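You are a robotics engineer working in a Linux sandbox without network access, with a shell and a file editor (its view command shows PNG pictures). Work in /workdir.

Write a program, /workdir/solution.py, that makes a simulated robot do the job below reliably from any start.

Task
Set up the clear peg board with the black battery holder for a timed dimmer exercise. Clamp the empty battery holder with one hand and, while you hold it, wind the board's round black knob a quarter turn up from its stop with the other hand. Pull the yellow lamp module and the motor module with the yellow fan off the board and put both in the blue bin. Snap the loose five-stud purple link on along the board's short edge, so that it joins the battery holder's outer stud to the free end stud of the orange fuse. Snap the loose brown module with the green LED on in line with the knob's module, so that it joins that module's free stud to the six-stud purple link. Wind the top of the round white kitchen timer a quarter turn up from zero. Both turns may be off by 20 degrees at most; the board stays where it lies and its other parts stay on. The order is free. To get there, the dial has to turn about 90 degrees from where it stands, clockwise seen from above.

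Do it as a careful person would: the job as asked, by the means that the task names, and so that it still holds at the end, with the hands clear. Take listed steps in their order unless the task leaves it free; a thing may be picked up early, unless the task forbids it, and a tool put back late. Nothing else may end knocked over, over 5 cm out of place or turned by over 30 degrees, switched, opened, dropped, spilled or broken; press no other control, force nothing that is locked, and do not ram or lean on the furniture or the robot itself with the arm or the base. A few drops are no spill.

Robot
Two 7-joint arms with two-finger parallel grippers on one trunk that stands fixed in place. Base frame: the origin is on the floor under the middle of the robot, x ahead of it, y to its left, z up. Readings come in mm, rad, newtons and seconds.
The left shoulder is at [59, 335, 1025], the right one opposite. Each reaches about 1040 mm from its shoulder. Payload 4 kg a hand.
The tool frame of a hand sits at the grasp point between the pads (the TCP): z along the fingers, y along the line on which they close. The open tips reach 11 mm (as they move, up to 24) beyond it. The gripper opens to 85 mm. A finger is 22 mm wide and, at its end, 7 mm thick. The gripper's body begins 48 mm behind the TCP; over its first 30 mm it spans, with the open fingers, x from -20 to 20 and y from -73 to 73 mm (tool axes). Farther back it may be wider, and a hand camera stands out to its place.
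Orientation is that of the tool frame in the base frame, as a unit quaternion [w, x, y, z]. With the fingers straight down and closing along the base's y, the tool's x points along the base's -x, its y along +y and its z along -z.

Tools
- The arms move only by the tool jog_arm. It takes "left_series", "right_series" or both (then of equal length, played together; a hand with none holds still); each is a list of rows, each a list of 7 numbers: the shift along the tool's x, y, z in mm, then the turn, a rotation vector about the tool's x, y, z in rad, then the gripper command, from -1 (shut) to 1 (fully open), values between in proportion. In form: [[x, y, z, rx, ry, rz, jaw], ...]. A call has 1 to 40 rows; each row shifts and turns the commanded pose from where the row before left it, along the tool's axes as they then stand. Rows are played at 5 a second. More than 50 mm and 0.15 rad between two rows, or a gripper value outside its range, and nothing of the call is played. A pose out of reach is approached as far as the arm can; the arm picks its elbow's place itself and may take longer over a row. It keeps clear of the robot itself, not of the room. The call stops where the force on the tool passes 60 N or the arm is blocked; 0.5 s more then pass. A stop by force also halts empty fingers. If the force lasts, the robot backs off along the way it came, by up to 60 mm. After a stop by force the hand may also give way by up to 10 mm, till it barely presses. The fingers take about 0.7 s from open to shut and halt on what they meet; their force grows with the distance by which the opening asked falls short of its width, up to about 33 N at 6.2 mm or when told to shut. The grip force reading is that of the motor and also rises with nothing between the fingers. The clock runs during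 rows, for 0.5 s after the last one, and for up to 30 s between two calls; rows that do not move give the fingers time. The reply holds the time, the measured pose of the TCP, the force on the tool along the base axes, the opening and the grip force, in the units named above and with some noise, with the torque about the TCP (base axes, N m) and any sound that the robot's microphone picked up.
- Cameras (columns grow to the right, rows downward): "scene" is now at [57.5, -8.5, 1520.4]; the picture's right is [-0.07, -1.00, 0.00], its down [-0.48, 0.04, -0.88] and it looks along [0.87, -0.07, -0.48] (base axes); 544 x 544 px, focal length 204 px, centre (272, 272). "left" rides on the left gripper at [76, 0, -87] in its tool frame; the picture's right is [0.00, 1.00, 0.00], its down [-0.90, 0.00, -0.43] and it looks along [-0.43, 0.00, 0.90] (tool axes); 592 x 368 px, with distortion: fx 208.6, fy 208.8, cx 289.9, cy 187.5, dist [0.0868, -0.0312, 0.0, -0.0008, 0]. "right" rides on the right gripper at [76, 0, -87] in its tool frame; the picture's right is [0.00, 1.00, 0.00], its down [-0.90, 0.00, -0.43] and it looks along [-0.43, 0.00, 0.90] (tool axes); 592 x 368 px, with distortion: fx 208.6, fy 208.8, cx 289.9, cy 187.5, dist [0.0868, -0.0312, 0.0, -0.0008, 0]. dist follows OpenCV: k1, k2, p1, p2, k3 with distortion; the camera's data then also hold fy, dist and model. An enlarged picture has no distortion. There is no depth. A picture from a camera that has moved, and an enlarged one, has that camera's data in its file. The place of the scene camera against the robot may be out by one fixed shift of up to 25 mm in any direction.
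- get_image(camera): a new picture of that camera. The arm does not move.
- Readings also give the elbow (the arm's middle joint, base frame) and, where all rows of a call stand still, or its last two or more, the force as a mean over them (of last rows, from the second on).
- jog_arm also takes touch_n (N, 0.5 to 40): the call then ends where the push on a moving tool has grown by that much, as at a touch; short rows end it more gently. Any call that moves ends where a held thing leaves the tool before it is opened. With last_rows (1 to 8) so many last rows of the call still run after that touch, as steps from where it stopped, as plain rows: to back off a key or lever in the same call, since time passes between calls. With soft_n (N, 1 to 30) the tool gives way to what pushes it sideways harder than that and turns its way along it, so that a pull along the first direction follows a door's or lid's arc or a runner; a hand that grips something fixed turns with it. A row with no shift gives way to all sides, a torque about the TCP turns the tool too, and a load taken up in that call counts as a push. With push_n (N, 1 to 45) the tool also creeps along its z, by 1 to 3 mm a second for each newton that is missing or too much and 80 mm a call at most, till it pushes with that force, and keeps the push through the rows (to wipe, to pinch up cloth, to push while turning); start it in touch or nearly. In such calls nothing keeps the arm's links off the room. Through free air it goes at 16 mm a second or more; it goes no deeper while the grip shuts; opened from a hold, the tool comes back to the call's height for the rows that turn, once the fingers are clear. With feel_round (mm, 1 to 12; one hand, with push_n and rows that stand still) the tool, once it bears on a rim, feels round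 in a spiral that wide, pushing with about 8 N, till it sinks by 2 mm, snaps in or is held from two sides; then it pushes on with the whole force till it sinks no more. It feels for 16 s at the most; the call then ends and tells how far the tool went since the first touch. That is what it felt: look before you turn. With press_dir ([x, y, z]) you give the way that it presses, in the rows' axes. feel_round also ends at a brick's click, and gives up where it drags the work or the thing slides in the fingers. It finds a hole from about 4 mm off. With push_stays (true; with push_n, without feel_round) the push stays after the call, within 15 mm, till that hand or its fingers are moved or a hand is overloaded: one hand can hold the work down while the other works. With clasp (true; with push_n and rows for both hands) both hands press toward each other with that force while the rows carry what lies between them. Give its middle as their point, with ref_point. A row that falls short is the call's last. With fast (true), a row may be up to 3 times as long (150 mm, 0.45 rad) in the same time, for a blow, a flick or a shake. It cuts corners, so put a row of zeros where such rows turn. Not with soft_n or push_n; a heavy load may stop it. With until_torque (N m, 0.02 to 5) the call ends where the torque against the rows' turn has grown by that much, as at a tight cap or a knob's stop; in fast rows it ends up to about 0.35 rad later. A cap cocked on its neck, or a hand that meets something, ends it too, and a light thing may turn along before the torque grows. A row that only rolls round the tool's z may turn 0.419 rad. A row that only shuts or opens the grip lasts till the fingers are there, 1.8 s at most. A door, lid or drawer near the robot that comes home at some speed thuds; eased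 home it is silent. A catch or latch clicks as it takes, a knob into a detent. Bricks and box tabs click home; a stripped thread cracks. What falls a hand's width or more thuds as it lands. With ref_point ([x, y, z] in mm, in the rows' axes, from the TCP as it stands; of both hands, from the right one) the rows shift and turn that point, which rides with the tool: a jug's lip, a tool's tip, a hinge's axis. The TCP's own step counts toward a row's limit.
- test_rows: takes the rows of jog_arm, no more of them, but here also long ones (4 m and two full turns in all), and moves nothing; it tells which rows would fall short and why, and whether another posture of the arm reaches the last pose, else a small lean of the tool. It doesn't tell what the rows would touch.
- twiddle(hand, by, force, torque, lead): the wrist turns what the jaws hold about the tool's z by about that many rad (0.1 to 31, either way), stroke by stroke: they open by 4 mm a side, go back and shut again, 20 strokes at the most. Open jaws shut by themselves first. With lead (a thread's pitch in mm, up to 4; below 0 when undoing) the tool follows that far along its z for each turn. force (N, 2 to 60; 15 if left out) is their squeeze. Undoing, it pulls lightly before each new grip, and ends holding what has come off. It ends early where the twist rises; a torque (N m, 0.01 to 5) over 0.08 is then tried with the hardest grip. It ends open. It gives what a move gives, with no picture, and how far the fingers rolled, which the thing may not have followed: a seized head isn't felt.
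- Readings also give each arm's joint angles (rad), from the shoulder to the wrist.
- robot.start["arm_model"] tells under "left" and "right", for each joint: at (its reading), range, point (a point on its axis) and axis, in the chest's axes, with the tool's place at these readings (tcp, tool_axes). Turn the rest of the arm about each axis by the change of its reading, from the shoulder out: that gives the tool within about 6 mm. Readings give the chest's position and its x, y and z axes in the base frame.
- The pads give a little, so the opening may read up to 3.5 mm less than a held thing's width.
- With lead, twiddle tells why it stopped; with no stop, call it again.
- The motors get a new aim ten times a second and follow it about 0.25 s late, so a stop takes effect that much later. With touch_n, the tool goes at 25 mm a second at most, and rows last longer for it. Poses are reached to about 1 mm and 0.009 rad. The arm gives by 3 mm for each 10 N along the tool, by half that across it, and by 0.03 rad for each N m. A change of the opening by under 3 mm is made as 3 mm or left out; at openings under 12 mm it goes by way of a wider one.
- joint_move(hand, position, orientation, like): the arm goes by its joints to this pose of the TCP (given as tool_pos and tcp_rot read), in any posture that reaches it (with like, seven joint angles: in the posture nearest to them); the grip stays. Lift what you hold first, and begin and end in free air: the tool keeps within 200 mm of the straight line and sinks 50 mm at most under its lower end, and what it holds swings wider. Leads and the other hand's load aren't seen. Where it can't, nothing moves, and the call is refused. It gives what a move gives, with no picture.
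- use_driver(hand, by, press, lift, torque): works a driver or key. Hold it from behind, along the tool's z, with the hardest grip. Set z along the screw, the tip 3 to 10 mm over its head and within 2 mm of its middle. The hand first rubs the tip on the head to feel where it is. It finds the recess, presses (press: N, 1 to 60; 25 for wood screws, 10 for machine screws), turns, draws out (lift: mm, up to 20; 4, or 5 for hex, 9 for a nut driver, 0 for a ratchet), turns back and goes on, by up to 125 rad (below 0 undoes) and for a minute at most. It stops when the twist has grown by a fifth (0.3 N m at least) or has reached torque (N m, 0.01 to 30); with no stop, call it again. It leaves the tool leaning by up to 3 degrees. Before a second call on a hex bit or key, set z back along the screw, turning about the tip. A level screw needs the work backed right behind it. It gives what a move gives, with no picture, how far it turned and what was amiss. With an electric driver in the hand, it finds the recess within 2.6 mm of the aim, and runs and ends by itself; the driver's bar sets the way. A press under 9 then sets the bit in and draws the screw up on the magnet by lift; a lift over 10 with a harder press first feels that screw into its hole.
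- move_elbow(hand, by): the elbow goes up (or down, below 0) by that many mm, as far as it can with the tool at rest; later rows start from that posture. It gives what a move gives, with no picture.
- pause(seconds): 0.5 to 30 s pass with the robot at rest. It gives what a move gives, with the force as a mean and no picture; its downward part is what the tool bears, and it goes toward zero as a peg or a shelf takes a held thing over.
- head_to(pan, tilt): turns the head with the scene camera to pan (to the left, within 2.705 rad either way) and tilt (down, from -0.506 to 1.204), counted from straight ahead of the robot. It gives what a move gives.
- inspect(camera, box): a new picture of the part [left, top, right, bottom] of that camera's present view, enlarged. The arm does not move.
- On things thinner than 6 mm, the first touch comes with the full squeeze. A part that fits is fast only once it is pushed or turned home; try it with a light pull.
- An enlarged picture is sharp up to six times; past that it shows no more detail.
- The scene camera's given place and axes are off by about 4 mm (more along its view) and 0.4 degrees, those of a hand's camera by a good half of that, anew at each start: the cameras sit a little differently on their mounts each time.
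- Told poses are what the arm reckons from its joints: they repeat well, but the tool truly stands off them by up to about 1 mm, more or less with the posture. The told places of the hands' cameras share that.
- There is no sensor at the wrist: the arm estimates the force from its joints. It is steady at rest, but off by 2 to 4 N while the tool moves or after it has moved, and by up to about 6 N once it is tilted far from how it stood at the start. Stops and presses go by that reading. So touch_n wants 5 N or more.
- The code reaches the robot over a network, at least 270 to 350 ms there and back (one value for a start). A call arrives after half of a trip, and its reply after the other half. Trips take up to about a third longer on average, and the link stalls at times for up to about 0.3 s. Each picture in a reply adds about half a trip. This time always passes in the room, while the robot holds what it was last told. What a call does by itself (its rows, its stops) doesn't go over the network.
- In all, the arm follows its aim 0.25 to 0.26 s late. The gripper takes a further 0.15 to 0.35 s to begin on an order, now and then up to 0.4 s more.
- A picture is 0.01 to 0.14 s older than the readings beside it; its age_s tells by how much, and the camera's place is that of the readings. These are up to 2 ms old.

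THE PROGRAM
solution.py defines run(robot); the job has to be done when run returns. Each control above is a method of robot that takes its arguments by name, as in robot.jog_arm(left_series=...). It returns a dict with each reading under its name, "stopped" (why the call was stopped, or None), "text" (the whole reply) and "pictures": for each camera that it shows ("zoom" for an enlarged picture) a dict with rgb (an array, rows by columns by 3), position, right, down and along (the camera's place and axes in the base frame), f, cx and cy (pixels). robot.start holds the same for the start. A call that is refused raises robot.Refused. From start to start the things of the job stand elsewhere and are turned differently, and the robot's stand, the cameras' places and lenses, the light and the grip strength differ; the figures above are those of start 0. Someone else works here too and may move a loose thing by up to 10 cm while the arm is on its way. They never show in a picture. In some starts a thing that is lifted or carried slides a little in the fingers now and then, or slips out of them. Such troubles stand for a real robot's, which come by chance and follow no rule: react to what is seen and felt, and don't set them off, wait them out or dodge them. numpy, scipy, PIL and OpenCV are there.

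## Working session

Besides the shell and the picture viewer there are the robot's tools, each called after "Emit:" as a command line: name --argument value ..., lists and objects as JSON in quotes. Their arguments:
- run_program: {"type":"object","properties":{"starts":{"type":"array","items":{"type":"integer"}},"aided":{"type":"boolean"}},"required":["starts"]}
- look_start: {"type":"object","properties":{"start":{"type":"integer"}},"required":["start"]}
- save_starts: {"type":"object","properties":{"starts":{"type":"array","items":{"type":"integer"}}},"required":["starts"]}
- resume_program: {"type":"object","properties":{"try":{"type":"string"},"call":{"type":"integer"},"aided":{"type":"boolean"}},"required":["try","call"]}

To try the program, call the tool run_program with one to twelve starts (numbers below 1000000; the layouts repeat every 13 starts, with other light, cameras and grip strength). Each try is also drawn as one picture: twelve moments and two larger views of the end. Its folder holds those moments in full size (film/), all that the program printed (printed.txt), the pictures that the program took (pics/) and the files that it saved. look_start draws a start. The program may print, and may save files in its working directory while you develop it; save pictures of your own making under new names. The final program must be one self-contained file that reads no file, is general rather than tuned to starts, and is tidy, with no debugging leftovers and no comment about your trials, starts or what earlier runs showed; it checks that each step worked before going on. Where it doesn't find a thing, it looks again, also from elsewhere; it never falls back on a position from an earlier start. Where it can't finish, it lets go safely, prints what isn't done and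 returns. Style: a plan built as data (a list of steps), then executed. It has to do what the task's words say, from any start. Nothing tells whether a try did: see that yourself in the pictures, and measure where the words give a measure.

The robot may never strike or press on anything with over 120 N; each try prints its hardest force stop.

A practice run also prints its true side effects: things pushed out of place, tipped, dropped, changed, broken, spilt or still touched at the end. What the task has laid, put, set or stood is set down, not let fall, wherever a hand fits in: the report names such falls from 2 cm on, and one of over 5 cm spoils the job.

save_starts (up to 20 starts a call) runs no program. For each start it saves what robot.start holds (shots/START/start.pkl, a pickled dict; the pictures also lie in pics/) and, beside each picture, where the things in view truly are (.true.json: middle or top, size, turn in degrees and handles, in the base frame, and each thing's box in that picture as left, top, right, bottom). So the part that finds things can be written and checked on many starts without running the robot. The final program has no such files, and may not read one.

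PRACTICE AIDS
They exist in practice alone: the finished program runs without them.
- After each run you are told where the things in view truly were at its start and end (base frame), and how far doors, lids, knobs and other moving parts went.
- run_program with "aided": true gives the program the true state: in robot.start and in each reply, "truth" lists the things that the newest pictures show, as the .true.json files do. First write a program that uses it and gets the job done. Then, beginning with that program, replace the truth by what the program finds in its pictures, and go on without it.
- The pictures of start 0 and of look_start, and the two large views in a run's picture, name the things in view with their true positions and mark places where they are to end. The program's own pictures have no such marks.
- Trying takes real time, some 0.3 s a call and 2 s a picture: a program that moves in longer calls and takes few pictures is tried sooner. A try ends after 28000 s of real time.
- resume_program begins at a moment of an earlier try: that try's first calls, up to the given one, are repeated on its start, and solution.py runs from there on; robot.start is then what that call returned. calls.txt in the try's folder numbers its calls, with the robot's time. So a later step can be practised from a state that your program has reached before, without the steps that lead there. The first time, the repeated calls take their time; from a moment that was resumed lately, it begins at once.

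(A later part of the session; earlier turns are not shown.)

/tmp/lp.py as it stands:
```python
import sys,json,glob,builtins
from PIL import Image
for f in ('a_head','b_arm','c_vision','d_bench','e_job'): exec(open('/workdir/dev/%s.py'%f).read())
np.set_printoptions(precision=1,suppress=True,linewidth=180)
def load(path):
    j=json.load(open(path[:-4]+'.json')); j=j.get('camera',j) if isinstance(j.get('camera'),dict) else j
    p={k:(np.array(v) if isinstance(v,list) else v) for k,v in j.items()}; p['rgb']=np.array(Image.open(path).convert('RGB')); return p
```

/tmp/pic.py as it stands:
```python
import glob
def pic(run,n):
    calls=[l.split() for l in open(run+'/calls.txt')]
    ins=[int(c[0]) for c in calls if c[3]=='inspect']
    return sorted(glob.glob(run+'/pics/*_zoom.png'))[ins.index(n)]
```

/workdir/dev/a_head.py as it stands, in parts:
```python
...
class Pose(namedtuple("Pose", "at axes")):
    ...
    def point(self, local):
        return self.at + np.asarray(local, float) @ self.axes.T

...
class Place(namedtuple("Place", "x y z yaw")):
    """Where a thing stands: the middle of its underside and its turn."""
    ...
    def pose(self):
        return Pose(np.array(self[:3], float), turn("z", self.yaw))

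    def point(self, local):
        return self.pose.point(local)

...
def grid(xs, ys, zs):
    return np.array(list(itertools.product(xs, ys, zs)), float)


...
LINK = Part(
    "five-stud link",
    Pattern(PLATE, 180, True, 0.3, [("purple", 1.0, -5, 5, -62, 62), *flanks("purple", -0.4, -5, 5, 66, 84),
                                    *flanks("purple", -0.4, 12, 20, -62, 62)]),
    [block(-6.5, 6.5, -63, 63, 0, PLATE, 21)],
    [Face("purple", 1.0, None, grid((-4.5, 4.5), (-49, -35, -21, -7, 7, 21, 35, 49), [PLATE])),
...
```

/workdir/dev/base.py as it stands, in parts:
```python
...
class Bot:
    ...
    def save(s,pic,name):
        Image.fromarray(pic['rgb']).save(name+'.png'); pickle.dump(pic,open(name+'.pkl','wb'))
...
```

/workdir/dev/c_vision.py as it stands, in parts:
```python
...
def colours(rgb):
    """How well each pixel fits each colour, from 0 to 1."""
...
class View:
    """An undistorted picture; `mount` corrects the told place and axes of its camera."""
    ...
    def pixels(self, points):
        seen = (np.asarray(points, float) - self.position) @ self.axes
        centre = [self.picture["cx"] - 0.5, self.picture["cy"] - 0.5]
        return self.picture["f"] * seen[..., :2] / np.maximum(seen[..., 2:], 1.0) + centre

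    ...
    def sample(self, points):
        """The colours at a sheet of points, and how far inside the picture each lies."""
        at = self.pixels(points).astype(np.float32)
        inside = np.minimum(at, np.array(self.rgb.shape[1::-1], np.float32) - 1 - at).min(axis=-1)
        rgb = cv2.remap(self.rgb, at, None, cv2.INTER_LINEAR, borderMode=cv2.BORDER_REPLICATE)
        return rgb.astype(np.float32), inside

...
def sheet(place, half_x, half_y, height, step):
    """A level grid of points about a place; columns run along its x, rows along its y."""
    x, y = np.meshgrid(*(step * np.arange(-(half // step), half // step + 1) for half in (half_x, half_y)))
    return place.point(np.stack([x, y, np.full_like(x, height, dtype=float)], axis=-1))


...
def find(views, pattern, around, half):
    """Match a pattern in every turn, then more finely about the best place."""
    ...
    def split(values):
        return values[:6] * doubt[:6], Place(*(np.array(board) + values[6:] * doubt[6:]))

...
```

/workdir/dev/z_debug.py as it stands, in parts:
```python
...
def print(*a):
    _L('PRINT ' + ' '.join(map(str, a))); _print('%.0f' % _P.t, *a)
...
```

Emit:
run_program --starts '[2013,2015,2016,2018]' --aided true

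```text
start 2013: the program ran to its end; ended at 726 s after 322 calls; force stops 1, the hardest at 72 N; side effects: rail a tipped; picture: runs/061_start2013/film.png
truly, at the start (base frame, mm): battery holder middle [590.0, 168.0, 915.0], turned -90.0 degrees; dimmer knob middle [485.0, 28.0, 924.0], turned to 0.0 degrees (shut 0.0, open 270.0); lamp module middle [541.0, 84.0, 928.0], turned -90.0 degrees; spares bin middle [766.0, 292.0, 962.0], turned 6.0 degrees; fan motor middle [541.0, -28.0, 929.0], turned -90.0 degrees; practice board middle [541.0, 70.0, 904.0], turned -90.0 degrees; dial middle [764.0, -139.0, 948.0], turned to 0.0 degrees (shut 0.0, open 355.0); green led module middle [441.0, -150.0, 906.0], turned 0.0 degrees; medium link middle [457.0, 112.0, 917.0], turned -90.0 degrees; fuse module middle [457.0, 168.0, 910.0], turned -90.0 degrees; fan key middle [485.0, -28.0, 920.0], slid to -0.0 (shut 0.0, open 3.0); fan middle [541.0, -28.0, 950.0], turned to -0.0 degrees (shut 0.0, open 360.0); medium link middle [457.0, 0.0, 917.0], turned -90.0 degrees; lamp switch module middle [485.0, 84.0, 910.0], turned -90.0 degrees; push key module middle [485.0, -28.0, 911.0], turned -90.0 degrees; battery middle [497.0, -278.0, 911.0], turned 0.0 degrees
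truly, at the end (base frame, mm): battery holder middle [590.0, 168.0, 915.0], turned -90.0 degrees; dimmer knob middle [487.0, 28.0, 924.0], turned to 0.0 degrees (shut 0.0, open 270.0); lamp module middle [789.0, 267.0, 920.0], turned -100.0 degrees; spares bin middle [766.0, 292.0, 962.0], turned 6.0 degrees; fan motor middle [790.0, 218.0, 921.0], turned 92.0 degrees; practice board middle [543.0, 70.0, 904.0], turned -90.0 degrees; dial middle [764.0, -139.0, 948.0], turned to 0.0 degrees (shut 0.0, open 355.0); battery middle [491.0, -392.0, 911.0], turned -4.0 degrees; battery middle [507.0, -354.0, 911.0], turned 2.0 degrees; battery tray middle [499.0, -335.0, 910.0], turned 0.0 degrees; magnifying glass middle [448.0, 680.0, 909.0], turned -80.0 degrees; battery middle [506.0, -316.0, 911.0], turned 2.0 degrees; microfibre cloth middle [504.0, -616.0, 903.0], its own corners [[333.0, -452.0, 903.0], [342.0, -776.0, 904.0], [665.0, -773.0, 903.0], [656.0, -450.0, 905.0]], 100% lying open; battery middle [497.0, -278.0, 911.0], turned 0.0 degrees; fuse module middle [458.0, 168.0, 910.0], turned -90.0 degrees; five-stud link middle [565.0, 256.0, 907.0], turned 47.0 degrees
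truly, parts that move: dimmer knob turns from 0 (shut) to 270 (open) degrees: 0 at the start, 0 to 0 on the way, 0 at the end; dial turns from 0 (shut) to 355 (open) degrees: 0 at the start, 0 to 0 on the way, 0 at the end; fan key slides from 0 (shut) to 3 (open) mm: -0 at the start, -0 to -0 on the way, -0 at the end; fan turns from 0 (shut) to 360 (open) degrees: -0 at the start, -0.5 to -0 on the way, -0.5 at the end; lamp switch slides from 0 (shut) to 6 (open) mm: 0 at the start, 0 to 0 on the way, 0 at the end; back bay spring slides from 0 (shut) to 3 (open) mm: -0 at the start, -0 to -0 on the way, -0 at the end; front bay spring slides from 0 (shut) to 3 (open) mm: -0 at the start, -0 to -0 on the way, -0 at the end; left side bench drawer slides from 0 (shut) to 415 (open) mm: 0 at the start, 0 to 0 on the way, 0 at the end
247 snap on the five-stud link: the five-stud link slipped out of the fingers
291 snap on the five-stud link: the five-stud link slipped out of the fingers
334 snap on the five-stud link: the five-stud link slipped out of the fingers
390 snap on the five-stud link: the left arm stopped: stopped in row 18 (left hand): the force on the tool passed its limit at 72 N (the readings are from after the stop); the commanded pose is now the measured one
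390 snap on the five-stud link: the rows must be a list of 1 to 40 entries
390 snap on the five-stud link: the rows must be a list of 1 to 40 entries
390 snap on the five-stud link: the rows must be a list of 1 to 40 entries
390 snap on the five-stud link: the rows must be a list of 1 to 40 entries
444 snap on the LED module: the LED module slipped out of the fingers
498 snap on the LED module: the LED module slipped out of the fingers
559 snap on the LED module: the LED module slipped out of the fingers
611 snap on the LED module: the fingers did not close on the LED module
726 Not done: snap on the five-stud link
sounds P@134 P@192 S@719

start 2015: the program ran to its end; ended at 998 s after 590 calls; force stops 0; side effects: rail a tipped; green led tipped; lamp module was let fall 2 cm into its place; picture: runs/061_start2015/film.png
truly, at the start (base frame, mm): battery holder middle [688.0, 168.0, 915.0], turned -90.0 degrees; dimmer knob middle [583.0, 28.0, 924.0], turned to 0.0 degrees (shut 0.0, open 270.0); lamp module middle [639.0, 84.0, 928.0], turned -90.0 degrees; spares bin middle [911.0, 25.0, 962.0], turned -141.0 degrees; fan motor middle [639.0, -28.0, 929.0], turned -90.0 degrees; practice board middle [639.0, 70.0, 904.0], turned -90.0 degrees; dial middle [775.0, -258.0, 948.0], turned to 0.0 degrees (shut 0.0, open 355.0); green led module middle [539.0, -150.0, 906.0], turned 0.0 degrees; medium link middle [555.0, 0.0, 917.0], turned -90.0 degrees; fan key middle [583.0, -28.0, 920.0], slid to -0.0 (shut 0.0, open 3.0); push key module middle [583.0, -28.0, 911.0], turned -90.0 degrees; fan middle [639.0, -28.0, 950.0], turned to -0.0 degrees (shut 0.0, open 360.0); magnifying glass middle [548.0, 680.0, 909.0], turned -80.0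 degrees; dimmer module middle [583.0, 28.0, 911.0], turned -90.0 degrees; battery middle [595.0, -278.0, 911.0], turned 0.0 degrees; medium link middle [555.0, 112.0, 917.0], turned -90.0 degrees
truly, at the end (base frame, mm): battery holder middle [685.0, 177.0, 915.0], turned -90.0 degrees; dimmer knob middle [581.0, 36.0, 924.0], turned to 0.0 degrees (shut 0.0, open 270.0); lamp module middle [906.0, 98.0, 921.0], turned 68.0 degrees; spares bin middle [911.0, 25.0, 962.0], turned -141.0 degrees; fan motor middle [903.0, 74.0, 922.0], turned 135.0 degrees; practice board middle [637.0, 78.0, 904.0], turned -90.0 degrees; dial middle [775.0, -258.0, 948.0], turned to 0.0 degrees (shut 0.0, open 355.0); battery middle [589.0, -392.0, 911.0], turned -4.0 degrees; magnifying glass middle [548.0, 680.0, 909.0], turned -80.0 degrees; battery middle [605.0, -354.0, 911.0], turned 2.0 degrees; battery tray middle [597.0, -335.0, 910.0], turned 0.0 degrees; battery middle [604.0, -316.0, 911.0], turned 2.0 degrees; microfibre cloth middle [604.0, -616.0, 903.0], its own corners [[433.0, -452.0, 903.0], [442.0, -776.0, 904.0], [765.0, -773.0, 903.0], [756.0, -450.0, 905.0]], 100% lying open; battery middle [595.0, -278.0, 911.0], turned 0.0 degrees
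truly, parts that move: dimmer knob turns from 0 (shut) to 270 (open) degrees: 0 at the start, 0 to 0 on the way, 0 at the end; dial turns from 0 (shut) to 355 (open) degrees: 0 at the start, 0 to 0 on the way, 0 at the end; fan key slides from 0 (shut) to 3 (open) mm: -0 at the start, -0 to -0 on the way, -0 at the end; fan turns from 0 (shut) to 360 (open) degrees: -0 at the start, -30.3 to -0 on the way, -29.8 at the end; lamp switch slides from 0 (shut) to 6 (open) mm: 0 at the start, 0 to 0 on the way, 0 at the end; front bay spring slides from 0 (shut) to 3 (open) mm: -0 at the start, -0 to -0 on the way, -0 at the end; back bay spring slides from 0 (shut) to 3 (open) mm: -0 at the start, -0 to -0 on the way, -0 at the end; left side bench drawer slides from 0 (shut) to 415 (open) mm: 0 at the start, 0 to 0 on the way, 0 at the end
256 snap on the five-stud link: the five-stud link slipped out of the fingers
301 snap on the five-stud link: the five-stud link slipped out of the fingers
348 snap on the five-stud link: the five-stud link slipped out of the fingers
433 snap on the five-stud link: the five-stud link does not lie on its studs
462 snap on the five-stud link: the five-stud link does not lie on its studs
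492 snap on the five-stud link: the five-stud link does not lie on its studs
520 snap on the five-stud link: the five-stud link does not lie on its studs
567 snap on the five-stud link: the five-stud link did not snap
594 snap on the LED module: the LED module slipped out of the fingers
648 snap on the LED module: the LED module is nowhere to be seen
704 snap on the LED module: the LED module is nowhere to be seen
759 snap on the LED module: the LED module is nowhere to be seen
818 snap on the LED module: the LED module is nowhere to be seen
876 snap on the LED module: the LED module is nowhere to be seen
931 snap on the LED module: the LED module is nowhere to be seen
989 snap on the LED module: the LED module is nowhere to be seen
998 Not done: snap on the five-stud link; snap on the LED module
sounds P@136 P@201

start 2016: the program ran to its end; ended at 677 s after 298 calls; force stops 1, the hardest at 69 N; side effects: rail a tipped; lamp module was let fall 2 cm into its place; picture: runs/061_start2016/film.png
truly, at the start (base frame, mm): battery holder middle [669.0, 200.0, 915.0], turned -90.0 degrees; dimmer knob middle [564.0, 60.0, 924.0], turned to 0.0 degrees (shut 0.0, open 270.0); lamp module middle [620.0, 116.0, 928.0], turned -90.0 degrees; spares bin middle [907.0, 59.0, 962.0], turned -150.0 degrees; fan motor middle [620.0, 4.0, 929.0], turned -90.0 degrees; practice board middle [620.0, 102.0, 904.0], turned -90.0 degrees; dial middle [748.0, -242.0, 948.0], turned to 0.0 degrees (shut 0.0, open 355.0); green led module middle [520.0, -118.0, 906.0], turned 0.0 degrees; medium link middle [536.0, 32.0, 917.0], turned -90.0 degrees; magnifying glass middle [498.0, 580.0, 909.0], turned -80.0 degrees; fan key middle [564.0, 4.0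, 920.0], slid to -0.0 (shut 0.0, open 3.0); push key module middle [564.0, 4.0, 911.0], turned -90.0 degrees; fan middle [620.0, 4.0, 950.0], turned to -0.0 degrees (shut 0.0, open 360.0); battery middle [576.0, -246.0, 911.0], turned 0.0 degrees; dimmer module middle [564.0, 60.0, 911.0], turned -90.0 degrees; battery middle [585.0, -284.0, 911.0], turned 2.0 degrees
truly, at the end (base frame, mm): battery holder middle [669.0, 203.0, 915.0], turned -90.0 degrees; dimmer knob middle [563.0, 64.0, 924.0], turned to 0.0 degrees (shut 0.0, open 270.0); lamp module middle [904.0, 119.0, 920.0], turned 76.0 degrees; spares bin middle [907.0, 59.0, 962.0], turned -150.0 degrees; fan motor middle [893.0, 91.0, 935.0], turned 66.0 degrees; practice board middle [620.0, 105.0, 904.0], turned -90.0 degrees; dial middle [748.0, -242.0, 948.0], turned to 0.0 degrees (shut 0.0, open 355.0); magnifying glass middle [498.0, 580.0, 909.0], turned -80.0 degrees; battery middle [570.0, -360.0, 911.0], turned -4.0 degrees; battery middle [586.0, -322.0, 911.0], turned 2.0 degrees; battery tray middle [578.0, -303.0, 910.0], turned 0.0 degrees; battery middle [585.0, -284.0, 911.0], turned 2.0 degrees; battery middle [576.0, -246.0, 911.0], turned 0.0 degrees; microfibre cloth middle [554.0, -716.0, 903.0], its own corners [[383.0, -552.0, 903.0], [392.0, -876.0, 904.0], [715.0, -873.0, 903.0], [706.0, -550.0, 905.0]], 100% lying open; fuse module middle [536.0, 204.0, 910.0], turned -90.0 degrees
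truly, parts that move: dimmer knob turns from 0 (shut) to 270 (open) degrees: 0 at the start, 0 to 0 on the way, 0 at the end; dial turns from 0 (shut) to 355 (open) degrees: 0 at the start, 0 to 0 on the way, 0 at the end; fan key slides from 0 (shut) to 3 (open) mm: -0 at the start, -0 to -0 on the way, -0 at the end; fan turns from 0 (shut) to 360 (open) degrees: -0 at the start, -0.1 to 50.7 on the way, 50.7 at the end; lamp switch slides from 0 (shut) to 6 (open) mm: 0 at the start, 0 to 0 on the way, 0 at the end; back bay spring slides from 0 (shut) to 3 (open) mm: -0 at the start, -0 to -0 on the way, -0 at the end; front bay spring slides from 0 (shut) to 3 (open) mm: -0 at the start, -0 to -0 on the way, -0 at the end; left side bench drawer slides from 0 (shut) to 415 (open) mm: 0 at the start, 0 to 0 on the way, 0 at the end
254 snap on the five-stud link: the five-stud link slipped out of the fingers
267 snap on the five-stud link: the left arm stopped: stopped in row 16 (left hand): the arm was blocked; the commanded pose is now the measured one
311 snap on the five-stud link: the five-stud link slipped out of the fingers
357 snap on the five-stud link: the five-stud link slipped out of the fingers
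413 snap on the five-stud link: the left arm stopped: stopped in row 5 (left hand): the force on the tool passed its limit at 69 N (the readings are from after the stop); the commanded pose is now the measured one
413 snap on the five-stud link: no hand can get at the place of the five-stud link
413 snap on the five-stud link: no hand can get at the place of the five-stud link
413 snap on the five-stud link: no hand can get at the place of the five-stud link
459 snap on the LED module: the LED module slipped out of the fingers
512 snap on the LED module: the LED module slipped out of the fingers
565 snap on the LED module: the LED module slipped out of the fingers
677 Not done: snap on the five-stud link
sounds P@135 P@198 S@670

start 2018: the program ran to its end; ended at 520 s after 238 calls; force stops 0; side effects: none; picture: runs/061_start2018/film.png
truly, at the start (base frame, mm): battery holder middle [430.0, -23.0, 915.0], turned 102.0 degrees; dimmer knob middle [503.0, 136.0, 924.0], turned to 0.0 degrees (shut 0.0, open 270.0); lamp module middle [460.0, 69.0, 928.0], turned 102.0 degrees; spares bin middle [860.0, -49.0, 962.0], turned -66.0 degrees; fan motor middle [436.0, 179.0, 929.0], turned 102.0 degrees; practice board middle [457.0, 83.0, 904.0], turned 102.0 degrees; dial middle [685.0, -288.0, 948.0], turned to 0.0 degrees (shut 0.0, open 355.0); fan middle [436.0, 179.0, 950.0], turned to -0.0 degrees (shut 0.0, open 360.0); six-stud link middle [424.0, 105.0, 910.0], turned 102.0 degrees; fan key middle [491.0, 191.0, 920.0], slid to -0.0 (shut 0.0, open 3.0); push key module middle [491.0, 191.0, 911.0], turned 102.0 degrees; dimmer module middle [503.0, 136.0, 911.0], turned 102.0 degrees; medium link middle [524.0, 169.0,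 917.0], turned 102.0 degrees; green led module middle [504.0, -200.0, 906.0], turned 0.0 degrees; lamp switch module middle [515.0, 81.0, 910.0], turned 102.0 degrees; medium link middle [548.0, 60.0, 917.0], turned 102.0 degrees
truly, at the end (base frame, mm): battery holder middle [430.0, -21.0, 915.0], turned 102.0 degrees; dimmer knob middle [503.0, 138.0, 924.0], turned to 0.0 degrees (shut 0.0, open 270.0); lamp module middle [848.0, -104.0, 920.0], turned 91.0 degrees; spares bin middle [860.0, -49.0, 962.0], turned -66.0 degrees; fan motor middle [835.0, -61.0, 932.0], turned -68.0 degrees; practice board middle [457.0, 85.0, 904.0], turned 102.0 degrees; dial middle [685.0, -288.0, 948.0], turned to 0.0 degrees (shut 0.0, open 355.0); magnifying glass middle [448.0, 630.0, 909.0], turned -80.0 degrees; battery middle [554.0, -442.0, 911.0], turned -4.0 degrees; battery middle [570.0, -404.0, 911.0], turned 2.0 degrees; battery tray middle [562.0, -385.0, 910.0], turned 0.0 degrees; battery middle [569.0, -366.0, 911.0], turned 2.0 degrees; microfibre cloth middle [504.0, -666.0, 903.0], its own corners [[333.0, -502.0, 903.0], [342.0, -826.0, 904.0], [665.0, -823.0, 903.0], [656.0, -500.0, 905.0]], 100% lying open; battery middle [560.0, -328.0, 911.0], turned 0.0 degrees; fan key middle [491.0, 193.0, 920.0], slid to -0.0 (shut 0.0, open 3.0); push key module middle [491.0, 193.0, 911.0], turned 102.0 degrees
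truly, parts that move: dimmer knob turns from 0 (shut) to 270 (open) degrees: 0 at the start, 0 to 0 on the way, 0 at the end; dial turns from 0 (shut) to 355 (open) degrees: 0 at the start, 0 to 0 on the way, 0 at the end; fan turns from 0 (shut) to 360 (open) degrees: -0 at the start, -3.1 to 0.1 on the way, -3.1 at the end; fan key slides from 0 (shut) to 3 (open) mm: -0 at the start, -0 to -0 on the way, -0 at the end; lamp switch slides from 0 (shut) to 6 (open) mm: 0 at the start, 0 to 0 on the way, 0 at the end; front bay spring slides from 0 (shut) to 3 (open) mm: -0 at the start, -0 to -0 on the way, -0 at the end; left side bench drawer slides from 0 (shut) to 415 (open) mm: 0 at the start, 0 to 0 on the way, 0 at the end; back bay spring slides from 0 (shut) to 3 (open) mm: -0 at the start, -0 to -0 on the way, -0 at the end
265 snap on the five-stud link: the five-stud link slipped out of the fingers
309 snap on the five-stud link: the five-stud link slipped out of the fingers
354 snap on the five-stud link: the five-stud link slipped out of the fingers
520 All steps are done.
sounds P@142 P@207 S@455 S@510
```

```bash
cd /workdir/runs && for d in 061_start*; do echo "## $d"; grep -E "INJECT|FIT_POSE|PRINT|OFF_|MEASURE . (five|LED)" $d/log.txt | sed 's/array//g; s/snap on the [a-zA-Z -]*://' | cut -c1-190 | awk '!s[substr($0,11,40)]++' | head -34; done
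```

```text
## 061_start2013
 99 232.2 MEASURE l five-stud link ok [571.8 280.4 899.   -0.1] truth ([571.0, 280.0, 905.0], 0.0, 0, None)
104 242.1 INJECT five-stud link at [570.9 280.8 932.1]
107 246.7 PRINT  the five-stud link slipped out of the fingers
121 269.7 FIT_POSE (4, 1.15, ([568.8, 278.9, 899.9,   9. ]), ([572.9, 280.2, 899. ]), 0, 9, ([572.0, 280.0, 905.0], 9.0, 0))
123 274.7 MEASURE l five-stud link ok [572.6 280.6 899.    9.3] truth ([572.0, 280.0, 905.0], 9.0, 0, None)
127 282.8 INJECT five-stud link at [572.2 280.9 914.4]
146 313.1 FIT_POSE (4, 1.19, ([568.1, 279.1, 899.9,   7.5]), ([572. , 280.8, 899. ]), 0, 8, ([571.0, 281.0, 905.0], 8.0, 0))
148 317.7 MEASURE l five-stud link ok [571.9 280.9 899.    8.3] truth ([571.0, 281.0, 905.0], 8.0, 0, None)
154 329.7 INJECT five-stud link at [547.4 246.  962.4]
171 356.5 FIT_POSE (4, 0.8, ([568.6, 259.3, 899.9,  48. ]), ([562.9, 253.1, 909.3]), 107, -131, ([567.0, 258.0, 907.0], -147.0, 90))
178 389.6 PRINT  the left arm stopped: stopped in row 18 (left hand): the force on the tool passed its limit at 72 N (the readings are from after the stop); the commanded pose is now the mea
178 389.6 PRINT  the rows must be a list of 1 to 40 entries
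188 428.0 MEASURE l LED module ok [ 441.6 -149.5  899.    -0.2] truth ([441.0, -150.0, 906.0], 0.0, 0, None)
194 439.6 INJECT LED module at [472.5 -94.6 958.9]
197 444.1 PRINT  the LED module slipped out of the fingers
211 467.6 FIT_POSE (4, 0.88, ([ 430.2, -117.2,  899.9,   24. ]), ([ 431. , -117.4,  899.4]), 2, 23, ([430.0, -117.0, 906.0], 23.0, 0))
214 482.7 MEASURE l LED module ok [ 431.2 -116.9  899.    22.7] truth ([430.0, -117.0, 906.0], 23.0, 0, None)
220 493.9 INJECT LED module at [452.9 -87.8 954.9]
237 520.9 FIT_POSE (4, 0.64, ([451.6, -83.5, 899.9,  45. ]), ([452.9, -82.9, 900.7]), 10, 45, ([452.0, -83.0, 907.0], 45.0, 14))
242 551.1 INJECT LED module at [451.3 -84.1 916.6]
261 582.0 FIT_POSE (4, 0.81, ([453.6, -86.7, 899.9,  54. ]), ([454.3, -86.2, 900. ]), 6, -126, ([454.0, -86.0, 907.0], 54.0, 8))
267 611.1 PRINT  the fingers did not close on the LED module
281 633.6 FIT_POSE (4, 0.84, ([449.1, -86.7, 899.9,  45. ]), ([449. , -86.1, 900.2]), 7, -135, ([449.0, -86.0, 907.0], 45.0, 7))
294 677.9 MEASURE l LED module ok [ 442.7 -149.1  899.   180.1] truth ([442.0, -149.0, 906.0], 0.0, 0, None)
303 694.3 OFF_HOLD (([0.5, 0. , 0. ]), ([0.4, 0.0, 8.0], np.float64(1.0), 0))
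309 704.4 MEASURE l LED module ok [544.1  28.6 913.1 -90.1] truth ([543.0, 29.0, 920.0], 90.0, 0, None)
311 706.0 OFF_SEAT 0.6
318 725.9 PRINT Not done: snap on the five-stud link
## 061_start2015
 99 239.7 MEASURE l five-stud link ok [670.3 281.1 899.4  -0.1] truth ([669.0, 280.0, 905.0], 0.0, 0, None)
103 248.4 INJECT five-stud link at [670.4 281.3 924. ]
108 255.8 PRINT  the five-stud link slipped out of the fingers
122 278.8 FIT_POSE (4, 1.19, ([665.8, 278.1, 899.6,   0. ]), ([671.5, 280.5, 898.7]), 1, 0, ([670.0, 280.0, 905.0], 0.0, 0))
124 283.9 MEASURE l five-stud link ok [671.6 280.9 899.4  -0.5] truth ([670.0, 280.0, 905.0], 0.0, 0, None)
130 296.6 INJECT five-stud link at [635.7 229.8 969.8]
147 324.1 FIT_POSE (4, 1.06, ([639.6, 234.3, 899.6,  70.5]), ([643.3, 237.6, 899.1]), 4, -110, ([642.0, 237.0, 905.0], -110.0, 166))
152 344.1 INJECT five-stud link at [620.9 245.3 966.2]
169 370.9 FIT_POSE (4, 1.01, ([620.6, 249.1, 899.6,  60. ]), ([623.8, 250.1, 897.8]), 14, 59, ([624.0, 251.0, 905.0], -121.0, 155))
181 404.6 MEASURE l five-stud link ok [673.3 284.  899.4   0. ] truth ([670.0, 282.0, 905.0], -180.0, 155, None)
190 421.3 OFF_HOLD (([0., 0., 0.]), ([0.2, -1.5, 6.2], np.float64(-1.0), 171))
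196 431.3 MEASURE l five-stud link ok [613.1 199.7 913.1 -90.9] truth ([613.0, 198.0, 917.0], -91.0, 172, None)
198 433.1 OFF_SEAT 3.9
198 433.1 PRINT  the five-stud link does not lie on its studs
200 436.4 MEASURE l five-stud link ok [613.3 199.7 913.1 -90.9] truth ([613.0, 198.0, 917.0], -91.0, 172, None)
209 450.5 OFF_HOLD (([-0.2,  1.3,  0. ]), ([0.2, -0.1, 4.1], np.float64(1.0), 172))
215 460.6 MEASURE l five-stud link ok [613.3 192.5 912.9 -90.3] truth ([612.0, 193.0, 917.0], -90.0, 155, None)
217 462.4 OFF_SEAT 7.1
219 465.8 MEASURE l five-stud link ok [613.5 192.8 912.8 -90.3] truth ([612.0, 193.0, 917.0], -90.0, 155, None)
228 480.0 OFF_HOLD (([-0.7, -0.3,  0. ]), ([0.5, -1.5, 4.2], np.float64(1.0), 165))
234 489.6 MEASURE l five-stud link ok [611.9 206.  911.6 -89.9] truth ([611.0, 203.0, 917.0], -90.0, 155, None)
236 491.5 OFF_SEAT 7.9
238 495.0 MEASURE l five-stud link ok [611.9 205.7 911.3 -90. ] truth ([611.0, 203.0, 917.0], -90.0, 155, None)
247 508.9 OFF_HOLD (([0., 0., 0.]), ([0.5, -0.3, 4.7], np.float64(1.0), 160))
253 518.7 MEASURE l five-stud link ok [612.9 203.1 913.9 -90.8] truth ([612.0, 200.0, 918.0], -91.0, 135, None)
255 520.5 OFF_SEAT 6.2
257 523.8 MEASURE l five-stud link ok [612.7 203.3 914.  -90.9] truth ([612.0, 200.0, 918.0], -91.0, 135, None)
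266 538.3 OFF_HOLD (([0., 0., 0.]), ([0.3, -0.8, 4.0], np.float64(1.0), 144))
272 548.4 MEASURE l five-stud link ok [611.2 201.1 912.6 -89.8] truth ([610.0, 198.0, 918.0], -90.0, 141, None)
274 550.1 OFF_SEAT 2.4
281 567.3 PRINT  the five-stud link did not snap
284 578.1 MEASURE l LED module ok [ 540.3 -149.2  899.4   -0.1] truth ([539.0, -150.0, 906.0], 0.0, 0, None)
290 589.9 INJECT LED module at [ 552.7 -119.2  953.9]
293 594.4 PRINT  the LED module slipped out of the fingers
## 061_start2016
 98 237.9 MEASURE l five-stud link ok [651.1 311.6 899.2  -0.2] truth ([650.0, 312.0, 905.0], 0.0, 0, None)
102 246.3 INJECT five-stud link at [651.6 311.6 923.6]
107 253.9 PRINT  the five-stud link slipped out of the fingers
116 267.2 PRINT  the left arm stopped: stopped in row 16 (left hand): the arm was blocked; the commanded pose is now the measured one
130 288.8 FIT_POSE (4, 1.09, ([649.6, 310.1, 899.2,   0. ]), ([653.7, 311.9, 898. ]), 0, -2, ([653.0, 312.0, 905.0], -2.0, 0))
132 294.2 MEASURE l five-stud link ok [654.  312.  899.2  -2.2] truth ([653.0, 312.0, 905.0], -2.0, 0, None)
138 305.9 INJECT five-stud link at [640.1 292.3 956.9]
155 332.8 FIT_POSE (4, 1.13, ([639.9, 290.7, 899.2,  34.5]), ([637.9, 288.9, 904. ]), 10, -152, ([638.0, 290.0, 911.0], 26.0, 25))
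160 352.1 INJECT five-stud link at [638.6 289.1 939.6]
177 379.4 FIT_POSE (4, 0.73, ([638.5, 290.9, 899.2,  36. ]), ([632.9, 288.3, 908. ]), 46, -146, ([629.0, 288.0, 913.0], 90.0, 87))
184 413.2 PRINT  no hand can get at the place of the five-stud link
193 441.1 MEASURE l LED module ok [ 520.9 -118.2  899.2   -0.3] truth ([520.0, -118.0, 906.0], 0.0, 0, None)
199 454.6 INJECT LED module at [620.   60.7 981.9]
202 459.4 PRINT  the LED module slipped out of the fingers
216 482.7 FIT_POSE (4, 0.86, ([630.8,  96.2, 899.2,  93. ]), ([620.3,  94.6, 907.9]), 8, -89, ([619.0, 95.0, 915.0], 91.0, 7))
222 507.5 INJECT LED module at [620.2  95.2 977.5]
239 535.3 FIT_POSE (4, 0.69, ([628.9,  93.6, 899.2,  90. ]), ([617. ,  94.6, 908.7]), 16, 89, ([616.0, 93.0, 916.0], 88.0, 11))
243 557.5 INJECT LED module at [616.9  93.6 921.2]
262 588.2 FIT_POSE (4, 0.91, ([620.4,  96.5, 899.2,  91.5]), ([617.8,  92.2, 908.5]), 20, 86, ([617.0, 95.0, 915.0], 86.0, 20))
274 628.0 MEASURE l LED module ok [ 519.4 -116.6  899.2   -0.1] truth ([518.0, -116.0, 906.0], 0.0, 0, None)
283 644.7 OFF_HOLD (([1.3, 0.1, 0. ]), ([0.7, -0.6, 7.1], np.float64(-1.0), 1))
289 655.0 MEASURE l LED module ok [620.1  63.  913.  -90.9] truth ([619.0, 63.0, 920.0], 89.0, 0, None)
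291 656.8 OFF_SEAT 0.5
298 676.8 PRINT Not done: snap on the five-stud link
## 061_start2018
102 249.5 MEASURE l five-stud link ok [633.5 232.  899.1   0.1] truth ([634.0, 230.0, 905.0], 0.0, 0, None)
108 261.2 INJECT five-stud link at [616.2 194.9 953.7]
111 265.4 PRINT  the five-stud link slipped out of the fingers
125 287.4 FIT_POSE (4, 1.21, ([607.3, 190.2, 899.5,  39. ]), ([609.9, 192.3, 898.6]), 1, -142, ([610.0, 191.0, 905.0], 38.0, 0))
127 293.6 MEASURE l five-stud link ok [ 609.4  192.4  899.1 -141.5] truth ([610.0, 191.0, 905.0], 38.0, 0, None)
133 304.7 INJECT five-stud link at [609.8 192.4 949.4]
150 331.5 FIT_POSE (4, 1.19, ([608.2, 189.6, 899.5,  39. ]), ([610.6, 192.5, 898.8]), 0, 39, ([611.0, 191.0, 905.0], 38.0, 0))
152 337.7 MEASURE l five-stud link ok [610.4 192.9 899.1  38.6] truth ([611.0, 191.0, 905.0], 38.0, 0, None)
158 349.6 INJECT five-stud link at [554.5  68.3 967. ]
175 376.6 FIT_POSE (4, 0.87, ([579.9,  72.7, 899.5,  70.5]), ([561.2,  75.7, 912.2]), 13, 74, ([562.0, 74.0, 919.0], 76.0, 15))
187 415.9 MEASURE l five-stud link ok [633.9 234.3 899.1  -0.3] truth ([634.0, 233.0, 905.0], 0.0, 0, None)
196 432.6 OFF_HOLD (([0.6, 1.5, 0. ]), ([-0.0, -1.2, 6.6], np.float64(-1.0), 2))
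202 442.6 MEASURE l five-stud link ok [510.1 -30.7 913.1 102.1] truth ([511.0, -32.0, 918.0], 102.0, 0, None)
204 444.2 OFF_SEAT 0.3
213 469.2 MEASURE r LED module ok [ 505.5 -199.1  899.5    0.2] truth ([504.0, -200.0, 906.0], 0.0, 0, None)
222 485.5 OFF_HOLD (([0.6, 0.3, 0. ]), ([1.4, -0.8, 6.7], np.float64(1.0), 1))
228 495.4 MEASURE r LED module ok [448.6 127.4 913.7 102.2] truth ([448.0, 126.0, 920.0], -78.0, 0, None)
230 497.0 OFF_SEAT 0.4
238 520.2 PRINT All steps are done.
```

```bash
cd /workdir/runs && sed -n '/^10[5-9]/,/^118/p' 061_start2016/log.txt | cut -c1-220 | head -12; grep -n "LED module at" 061_start2015/log.txt; sed -n '/^29[0-9]/,/^31[0-9]/p' 061_start2015/log.txt | cut -c1-160 | head -12; cat > /tmp/crop.py <<'EOF'
exec(open('/tmp/lp.py').read()); exec(open('/tmp/pic.py').read())
def crops(run,calls,pt,half=85,size=400):
    ims=[]
    for n in calls:
        p=load(pic(run,n)); v=View(p,np.zeros(6)); c=v.pixels(pt); s=p['f']/np.linalg.norm(v.position-pt)*half; k=size/2/s
        ims.append(cv2.warpAffine(p['rgb'],np.array([[k,0,size/2-c[0]*k],[0,k,size/2-c[1]*k]]),(size,size),flags=cv2.INTER_CUBIC))
    return np.hstack(ims)
def inspects(run,a,b): return [int(c[0]) for c in (l.split() for l in open(run+'/calls.txt')) if c[3]=='inspect' and a<=int(c[0])<=b]
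EOF
cat > /tmp/q22.py <<'EOF'
exec(open('/tmp/crop.py').read())
R='/workdir/runs/061_start'
a=crops(R+'2015',inspects(R+'2015',160,169)[-4:],[624,251,905])
b=crops(R+'2013',inspects(R+'2013',160,171)[-4:],[567,258,905])
print(inspects(R+'2015',293,330))
Image.fromarray(np.vstack([a,b])).save('/tmp/o.png')
EOF
python3 /tmp/q22.py
```

```text
105 250.6   jog l n=1  p=[651.6 311.1 949. ] F=[-0.1 -1.2  0.3] w=0.0 g=28 q7=1.44 sw=0.23  
106 252.4   jog l n=2  p=[651.6 311.1 949. ] F=[ 0.1 -1.3  0.4] w=24.7 g=0 q7=1.44 sw=0.23  
107 253.9   jog l n=3  p=[651.6 311.4 975.5] F=[-0.6 -0.1 -0.2] w=24.7 g=0 q7=1.45 sw=0.23  
107 253.9 PRINT snap on the five-stud link: the five-stud link slipped out of the fingers
108 258.4   jog l n=18  p=[ 298.6  468.4 1178.7] F=[-0.1 -0.1 -0.7] w=24.7 g=0 q7=0.52 sw=0.03  
116 267.2   jog l n=16  p=[ 661.6  363.7 1070.8] F=[-1.2 -0.4  1.2] w=85.3 g=0 q7=-1.24 sw=-0.03 16 (left hand): the arm was blocked; the commanded pose is n 
116 267.2 PRINT snap on the five-stud link: the left arm stopped: stopped in row 16 (left hand): the arm was blocked; the commanded pose is now the measured one
117 271.3   jog l n=16  p=[ 299.7  469.6 1178.6] F=[ 0.8 -0.4 -0.5] w=85.3 g=0 q7=0.53 sw=0.04  
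125 279.1   jog l n=16  p=[ 660.7  363.1 1070.3] F=[-0.4  0.2 -0.7] w=85.3 g=0 q7=-1.22 sw=-0.04  
127 283.9   jog l n=17  p=[ 608.4  313.3 1065.2] F=[0.6 0.8 1. ] w=85.3 g=0 q7=-0.01 sw=0.04  
129 288.8   jog l n=17  p=[ 657.3  255.3 1065.8] F=[-0.6 -0.6 -1.2] w=85.3 g=0 q7=1.22 sw=0.22  
130 288.8 FIT_POSE (4, 1.09, array([649.6, 310.1, 899.2,   0. ]), array([653.7, 311.9, 898. ]), 0, -2, ([653.0, 312.0, 905.0], -2.0, 0))
276:290 589.9 INJECT LED module at [ 552.7 -119.2  953.9]
290 589.9   jog l n=3  p=[ 551.4 -118.2  980.4] F=[-1.  -0.6  0.4] w=22.9 g=37 q7=0.48 sw=0.36  
290 589.9 INJECT LED module at [ 552.7 -119.2  953.9]
291 591.5   jog l n=2  p=[ 551.6 -118.2  980.6] F=[-1.  -0.2  0.5] w=27.3 g=0 q7=0.48 sw=0.36  
292 593.4   jog l n=2  p=[ 551.6 -118.3  980.6] F=[-0.9 -0.2  0.4] w=0.0 g=28 q7=0.48 sw=0.36  
293 594.4   jog l n=1  p=[ 551.6 -118.3  980.6] F=[-1.  -0.2  0.4] w=0.0 g=28 q7=0.48 sw=0.36  
293 594.4 PRINT snap on the LED module: the LED module slipped out of the fingers
294 600.2   jog l n=23  p=[ 300.5  470.2 1181.3] F=[ 0.4 -0.5  1.2] w=0.0 g=28 q7=0.51 sw=0.05  
317 618.6   jog l n=15  p=[ 418.8   67.1 1100.2] F=[ 0.3  0.3 -0.2] w=0.0 g=28 q7=0.11 sw=-0.05  
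[295, 296, 297, 298, 299, 300, 303, 304, 305, 306, 307, 308, 311, 312, 313, 314, 315, 316, 318, 320, 322, 324, 327, 329]
```

View /tmp/o.png

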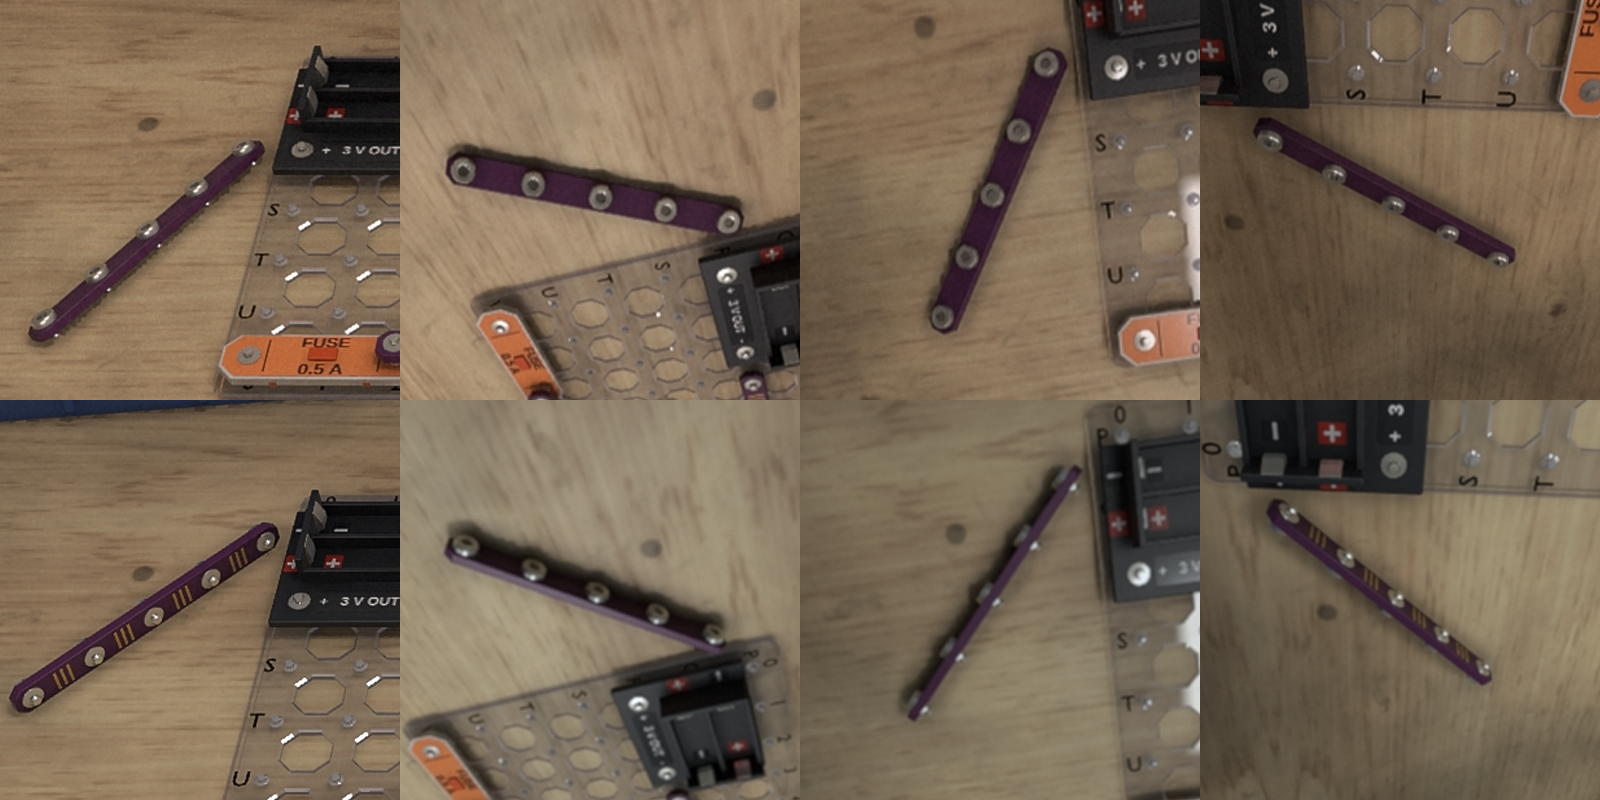

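```bash
cat > /tmp/q23.py <<'EOF'
exec(open('/tmp/crop.py').read())
R='/workdir/runs/061_start'
a=crops(R+'2015',[295,296,327,329],[555,-120,905],150)
Image.fromarray(a).save('/tmp/o.png')
EOF
python3 /tmp/q23.py; sed -n 108,118p /workdir/runs/061_start2016/calls.txt | cut -c1-200
```

```text
108 258.4 s jog_arm
109 258.8 s inspect
110 259.2 s inspect
111 259.7 s inspect
112 260.2 s inspect
113 260.8 s inspect
114 261.3 s inspect
115 262.0 s inspect
116 267.2 s jog_arm
117 271.3 s jog_arm
118 271.6 s inspect
```

View /tmp/o.png

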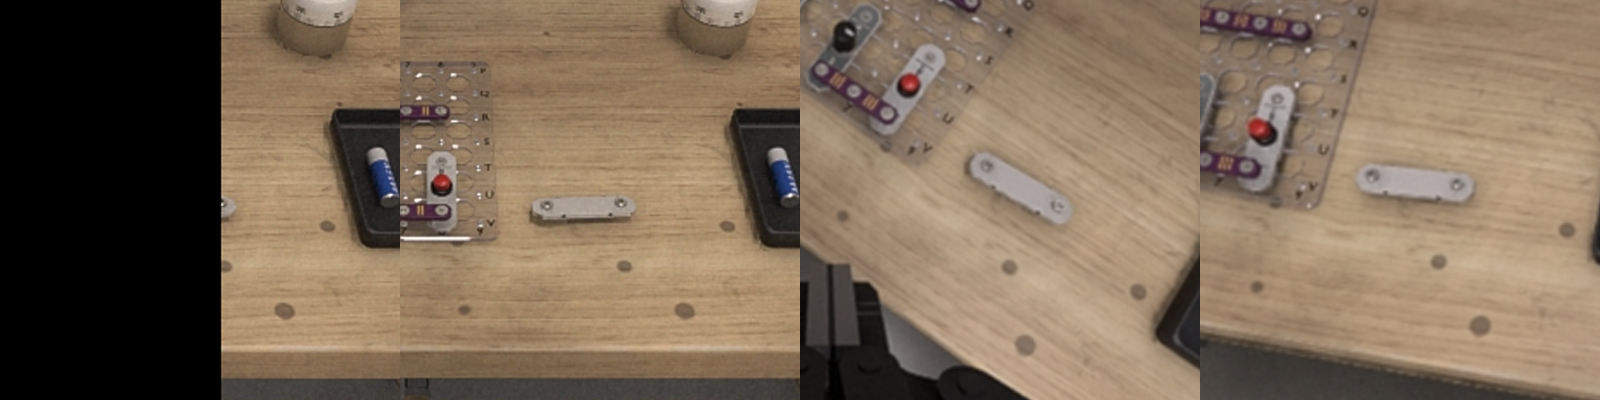

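```bash
cat > /tmp/q24.py <<'EOF'
exec(open('/tmp/crop.py').read())
R='/workdir/runs/061_start'
out=[]
for run,end,pl in [('2013',121,(572,280,899.5,9)),('2015',122,(670,280,899.5,0)),('2016',130,(653,312,899.5,-2)),('2018',125,(610,191,899.5,38)),('2015',147,(642,237,899.5,-110)),('2015',169,(624,251,899.5,-121))]:
    row=[]
    for n in inspects(R+run,end-9,end)[-4:]:
        p=load(pic(R+run,n)); p['rgb']=p['rgb'].astype(np.float32); v=View(p,np.zeros(6))
        sc,pla=find([v],LINK.pattern,Place(*pl),(110,110))
        blur=1.2*p['f']/np.linalg.norm(v.position-pla.pose.at)
        maps={k:cv2.GaussianBlur(f,(0,0),blur) for k,f in colours(p['rgb']).items()}
        def at(pts,k): return cv2.remap(maps[k],v.pixels(pla.point(pts)).astype(np.float32)[None],None,cv2.INTER_LINEAR).mean()
        S=grid((-2,2),(-43,-41,-15,-13,13,15,41,43),[7]); B=grid((-4.5,4.5),(-49,-35,-21,-7,7,21,35,49),[7])
        print(run,end,n,'%.2f'%sc,' '.join('%s %.2f'%(k,at(S,k)) for k in ('purple','brown','orange','yellow','wood','red')),'| base purple %.2f'%at(B,'purple'))
        row.append(cv2.resize(v.sample(sheet(pla._replace(yaw=pla.yaw+90),70,12,7,0.35))[0].astype(np.uint8),None,fx=1,fy=1))
    out.append(np.hstack(row))
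Image.fromarray(np.vstack(out)).save('/tmp/o.png')
EOF
python3 /tmp/q24.py; sed -n '/^26[1-7] /p' /workdir/runs/061_start2013/log.txt | cut -c1-170
```

```text
2013 121 115 0.71 purple 0.62 brown 0.03 orange 0.01 yellow 0.00 wood 0.19 red 0.36 | base purple 0.91
2013 121 117 0.11 purple 0.13 brown 0.00 orange 0.00 yellow 0.00 wood 0.09 red 0.00 | base purple 0.12
2013 121 119 0.47 purple 0.33 brown 0.00 orange 0.00 yellow 0.00 wood 0.00 red 0.00 | base purple 0.64
2013 121 121 0.52 purple 0.07 brown 0.31 orange 0.00 yellow 0.00 wood 0.69 red 0.00 | base purple 0.90
2015 122 116 0.75 purple 0.60 brown 0.06 orange 0.02 yellow 0.00 wood 0.16 red 0.32 | base purple 0.76
2015 122 118 0.37 purple 0.14 brown 0.00 orange 0.00 yellow 0.00 wood 0.47 red 0.00 | base purple 0.64
2015 122 120 0.54 purple 0.07 brown 0.03 orange 0.01 yellow 0.00 wood 0.40 red 0.04 | base purple 0.93
2015 122 122 0.57 purple 0.11 brown 0.38 orange 0.02 yellow 0.00 wood 0.36 red 0.08 | base purple 0.86
2016 130 124 0.70 purple 0.62 brown 0.04 orange 0.01 yellow 0.00 wood 0.16 red 0.36 | base purple 0.81
2016 130 126 0.06 purple 0.04 brown 0.00 orange 0.00 yellow 0.00 wood 0.32 red 0.00 | base purple 0.07
2016 130 128 0.55 purple 0.12 brown 0.02 orange 0.00 yellow 0.00 wood 0.55 red 0.01 | base purple 0.94
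2016 130 130 0.55 purple 0.14 brown 0.25 orange 0.00 yellow 0.00 wood 0.49 red 0.06 | base purple 0.86
2018 125 119 0.73 purple 0.65 brown 0.02 orange 0.00 yellow 0.00 wood 0.22 red 0.12 | base purple 0.89
2018 125 121 0.47 purple 0.44 brown 0.06 orange 0.00 yellow 0.00 wood 0.20 red 0.05 | base purple 0.59
2018 125 123 0.54 purple 0.05 brown 0.13 orange 0.01 yellow 0.00 wood 0.49 red 0.00 | base purple 0.93
2018 125 125 0.60 purple 0.31 brown 0.15 orange 0.01 yellow 0.00 wood 0.30 red 0.14 | base purple 0.87
2015 147 141 0.73 purple 1.00 brown 0.00 orange 0.00 yellow 0.00 wood 0.00 red 0.41 | base purple 0.70
2015 147 143 0.74 purple 0.98 brown 0.00 orange 0.00 yellow 0.00 wood 0.00 red 0.16 | base purple 0.78
2015 147 145 0.39 purple 0.64 brown 0.00 orange 0.00 yellow 0.00 wood 0.00 red 0.00 | base purple 0.50
2015 147 147 0.70 purple 1.00 brown 0.00 orange 0.00 yellow 0.00 wood 0.00 red 0.21 | base purple 0.81
2015 169 163 0.78 purple 0.99 brown 0.00 orange 0.00 yellow 0.00 wood 0.01 red 0.29 | base purple 0.56
2015 169 165 0.68 purple 1.00 brown 0.00 orange 0.00 yellow 0.00 wood 0.00 red 0.33 | base purple 0.92
2015 169 167 0.73 purple 1.00 brown 0.00 orange 0.00 yellow 0.00 wood 0.00 red 0.71 | base purple 0.93
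2015 169 169 0.71 purple 0.99 brown 0.00 orange 0.00 yellow 0.00 wood 0.00 red 0.43 | base purple 0.69
261 582.0 FIT_POSE (4, 0.81, array([453.6, -86.7, 899.9,  54. ]), array([454.3, -86.2, 900. ]), 6, -126, ([454.0, -86.0, 907.0], 54.0, 8))
262 600.3   jog r n=30  p=[ 516.8 -144.8 1047.4] F=[-1.2  0.9  1.7] w=35.5 g=0 q7=-0.85 sw=0.11  
263 601.7   jog r n=3  p=[ 527.6 -140.   981.3] F=[-1.3  2.1 -1.2] w=35.5 g=0 q7=-0.78 sw=0.10  
264 605.4   jog r n=14 {'touch_n': 8.0} p=[ 493.  -115.8  926.1] F=[-0.1  0.8  0.6] w=35.5 g=0 q7=-0.74 sw=0.10  
265 607.2   jog r n=2  p=[ 493.1 -115.8  926.4] F=[ 1.1  1.1 -0.2] w=0.0 g=26 q7=-0.74 sw=0.10  
266 609.1   jog r n=2  p=[ 493.1 -115.8  926.3] F=[ 0.4  1.5 -1.1] w=36.0 g=0 q7=-0.74 sw=0.10  
267 611.1   jog r n=6  p=[ 527.5 -140.3  980.8] F=[-2.3  1.6 -0.6] w=36.0 g=0 q7=-0.79 sw=0.10  
267 611.1 PRINT snap on the LED module: the fingers did not close on the LED module
```

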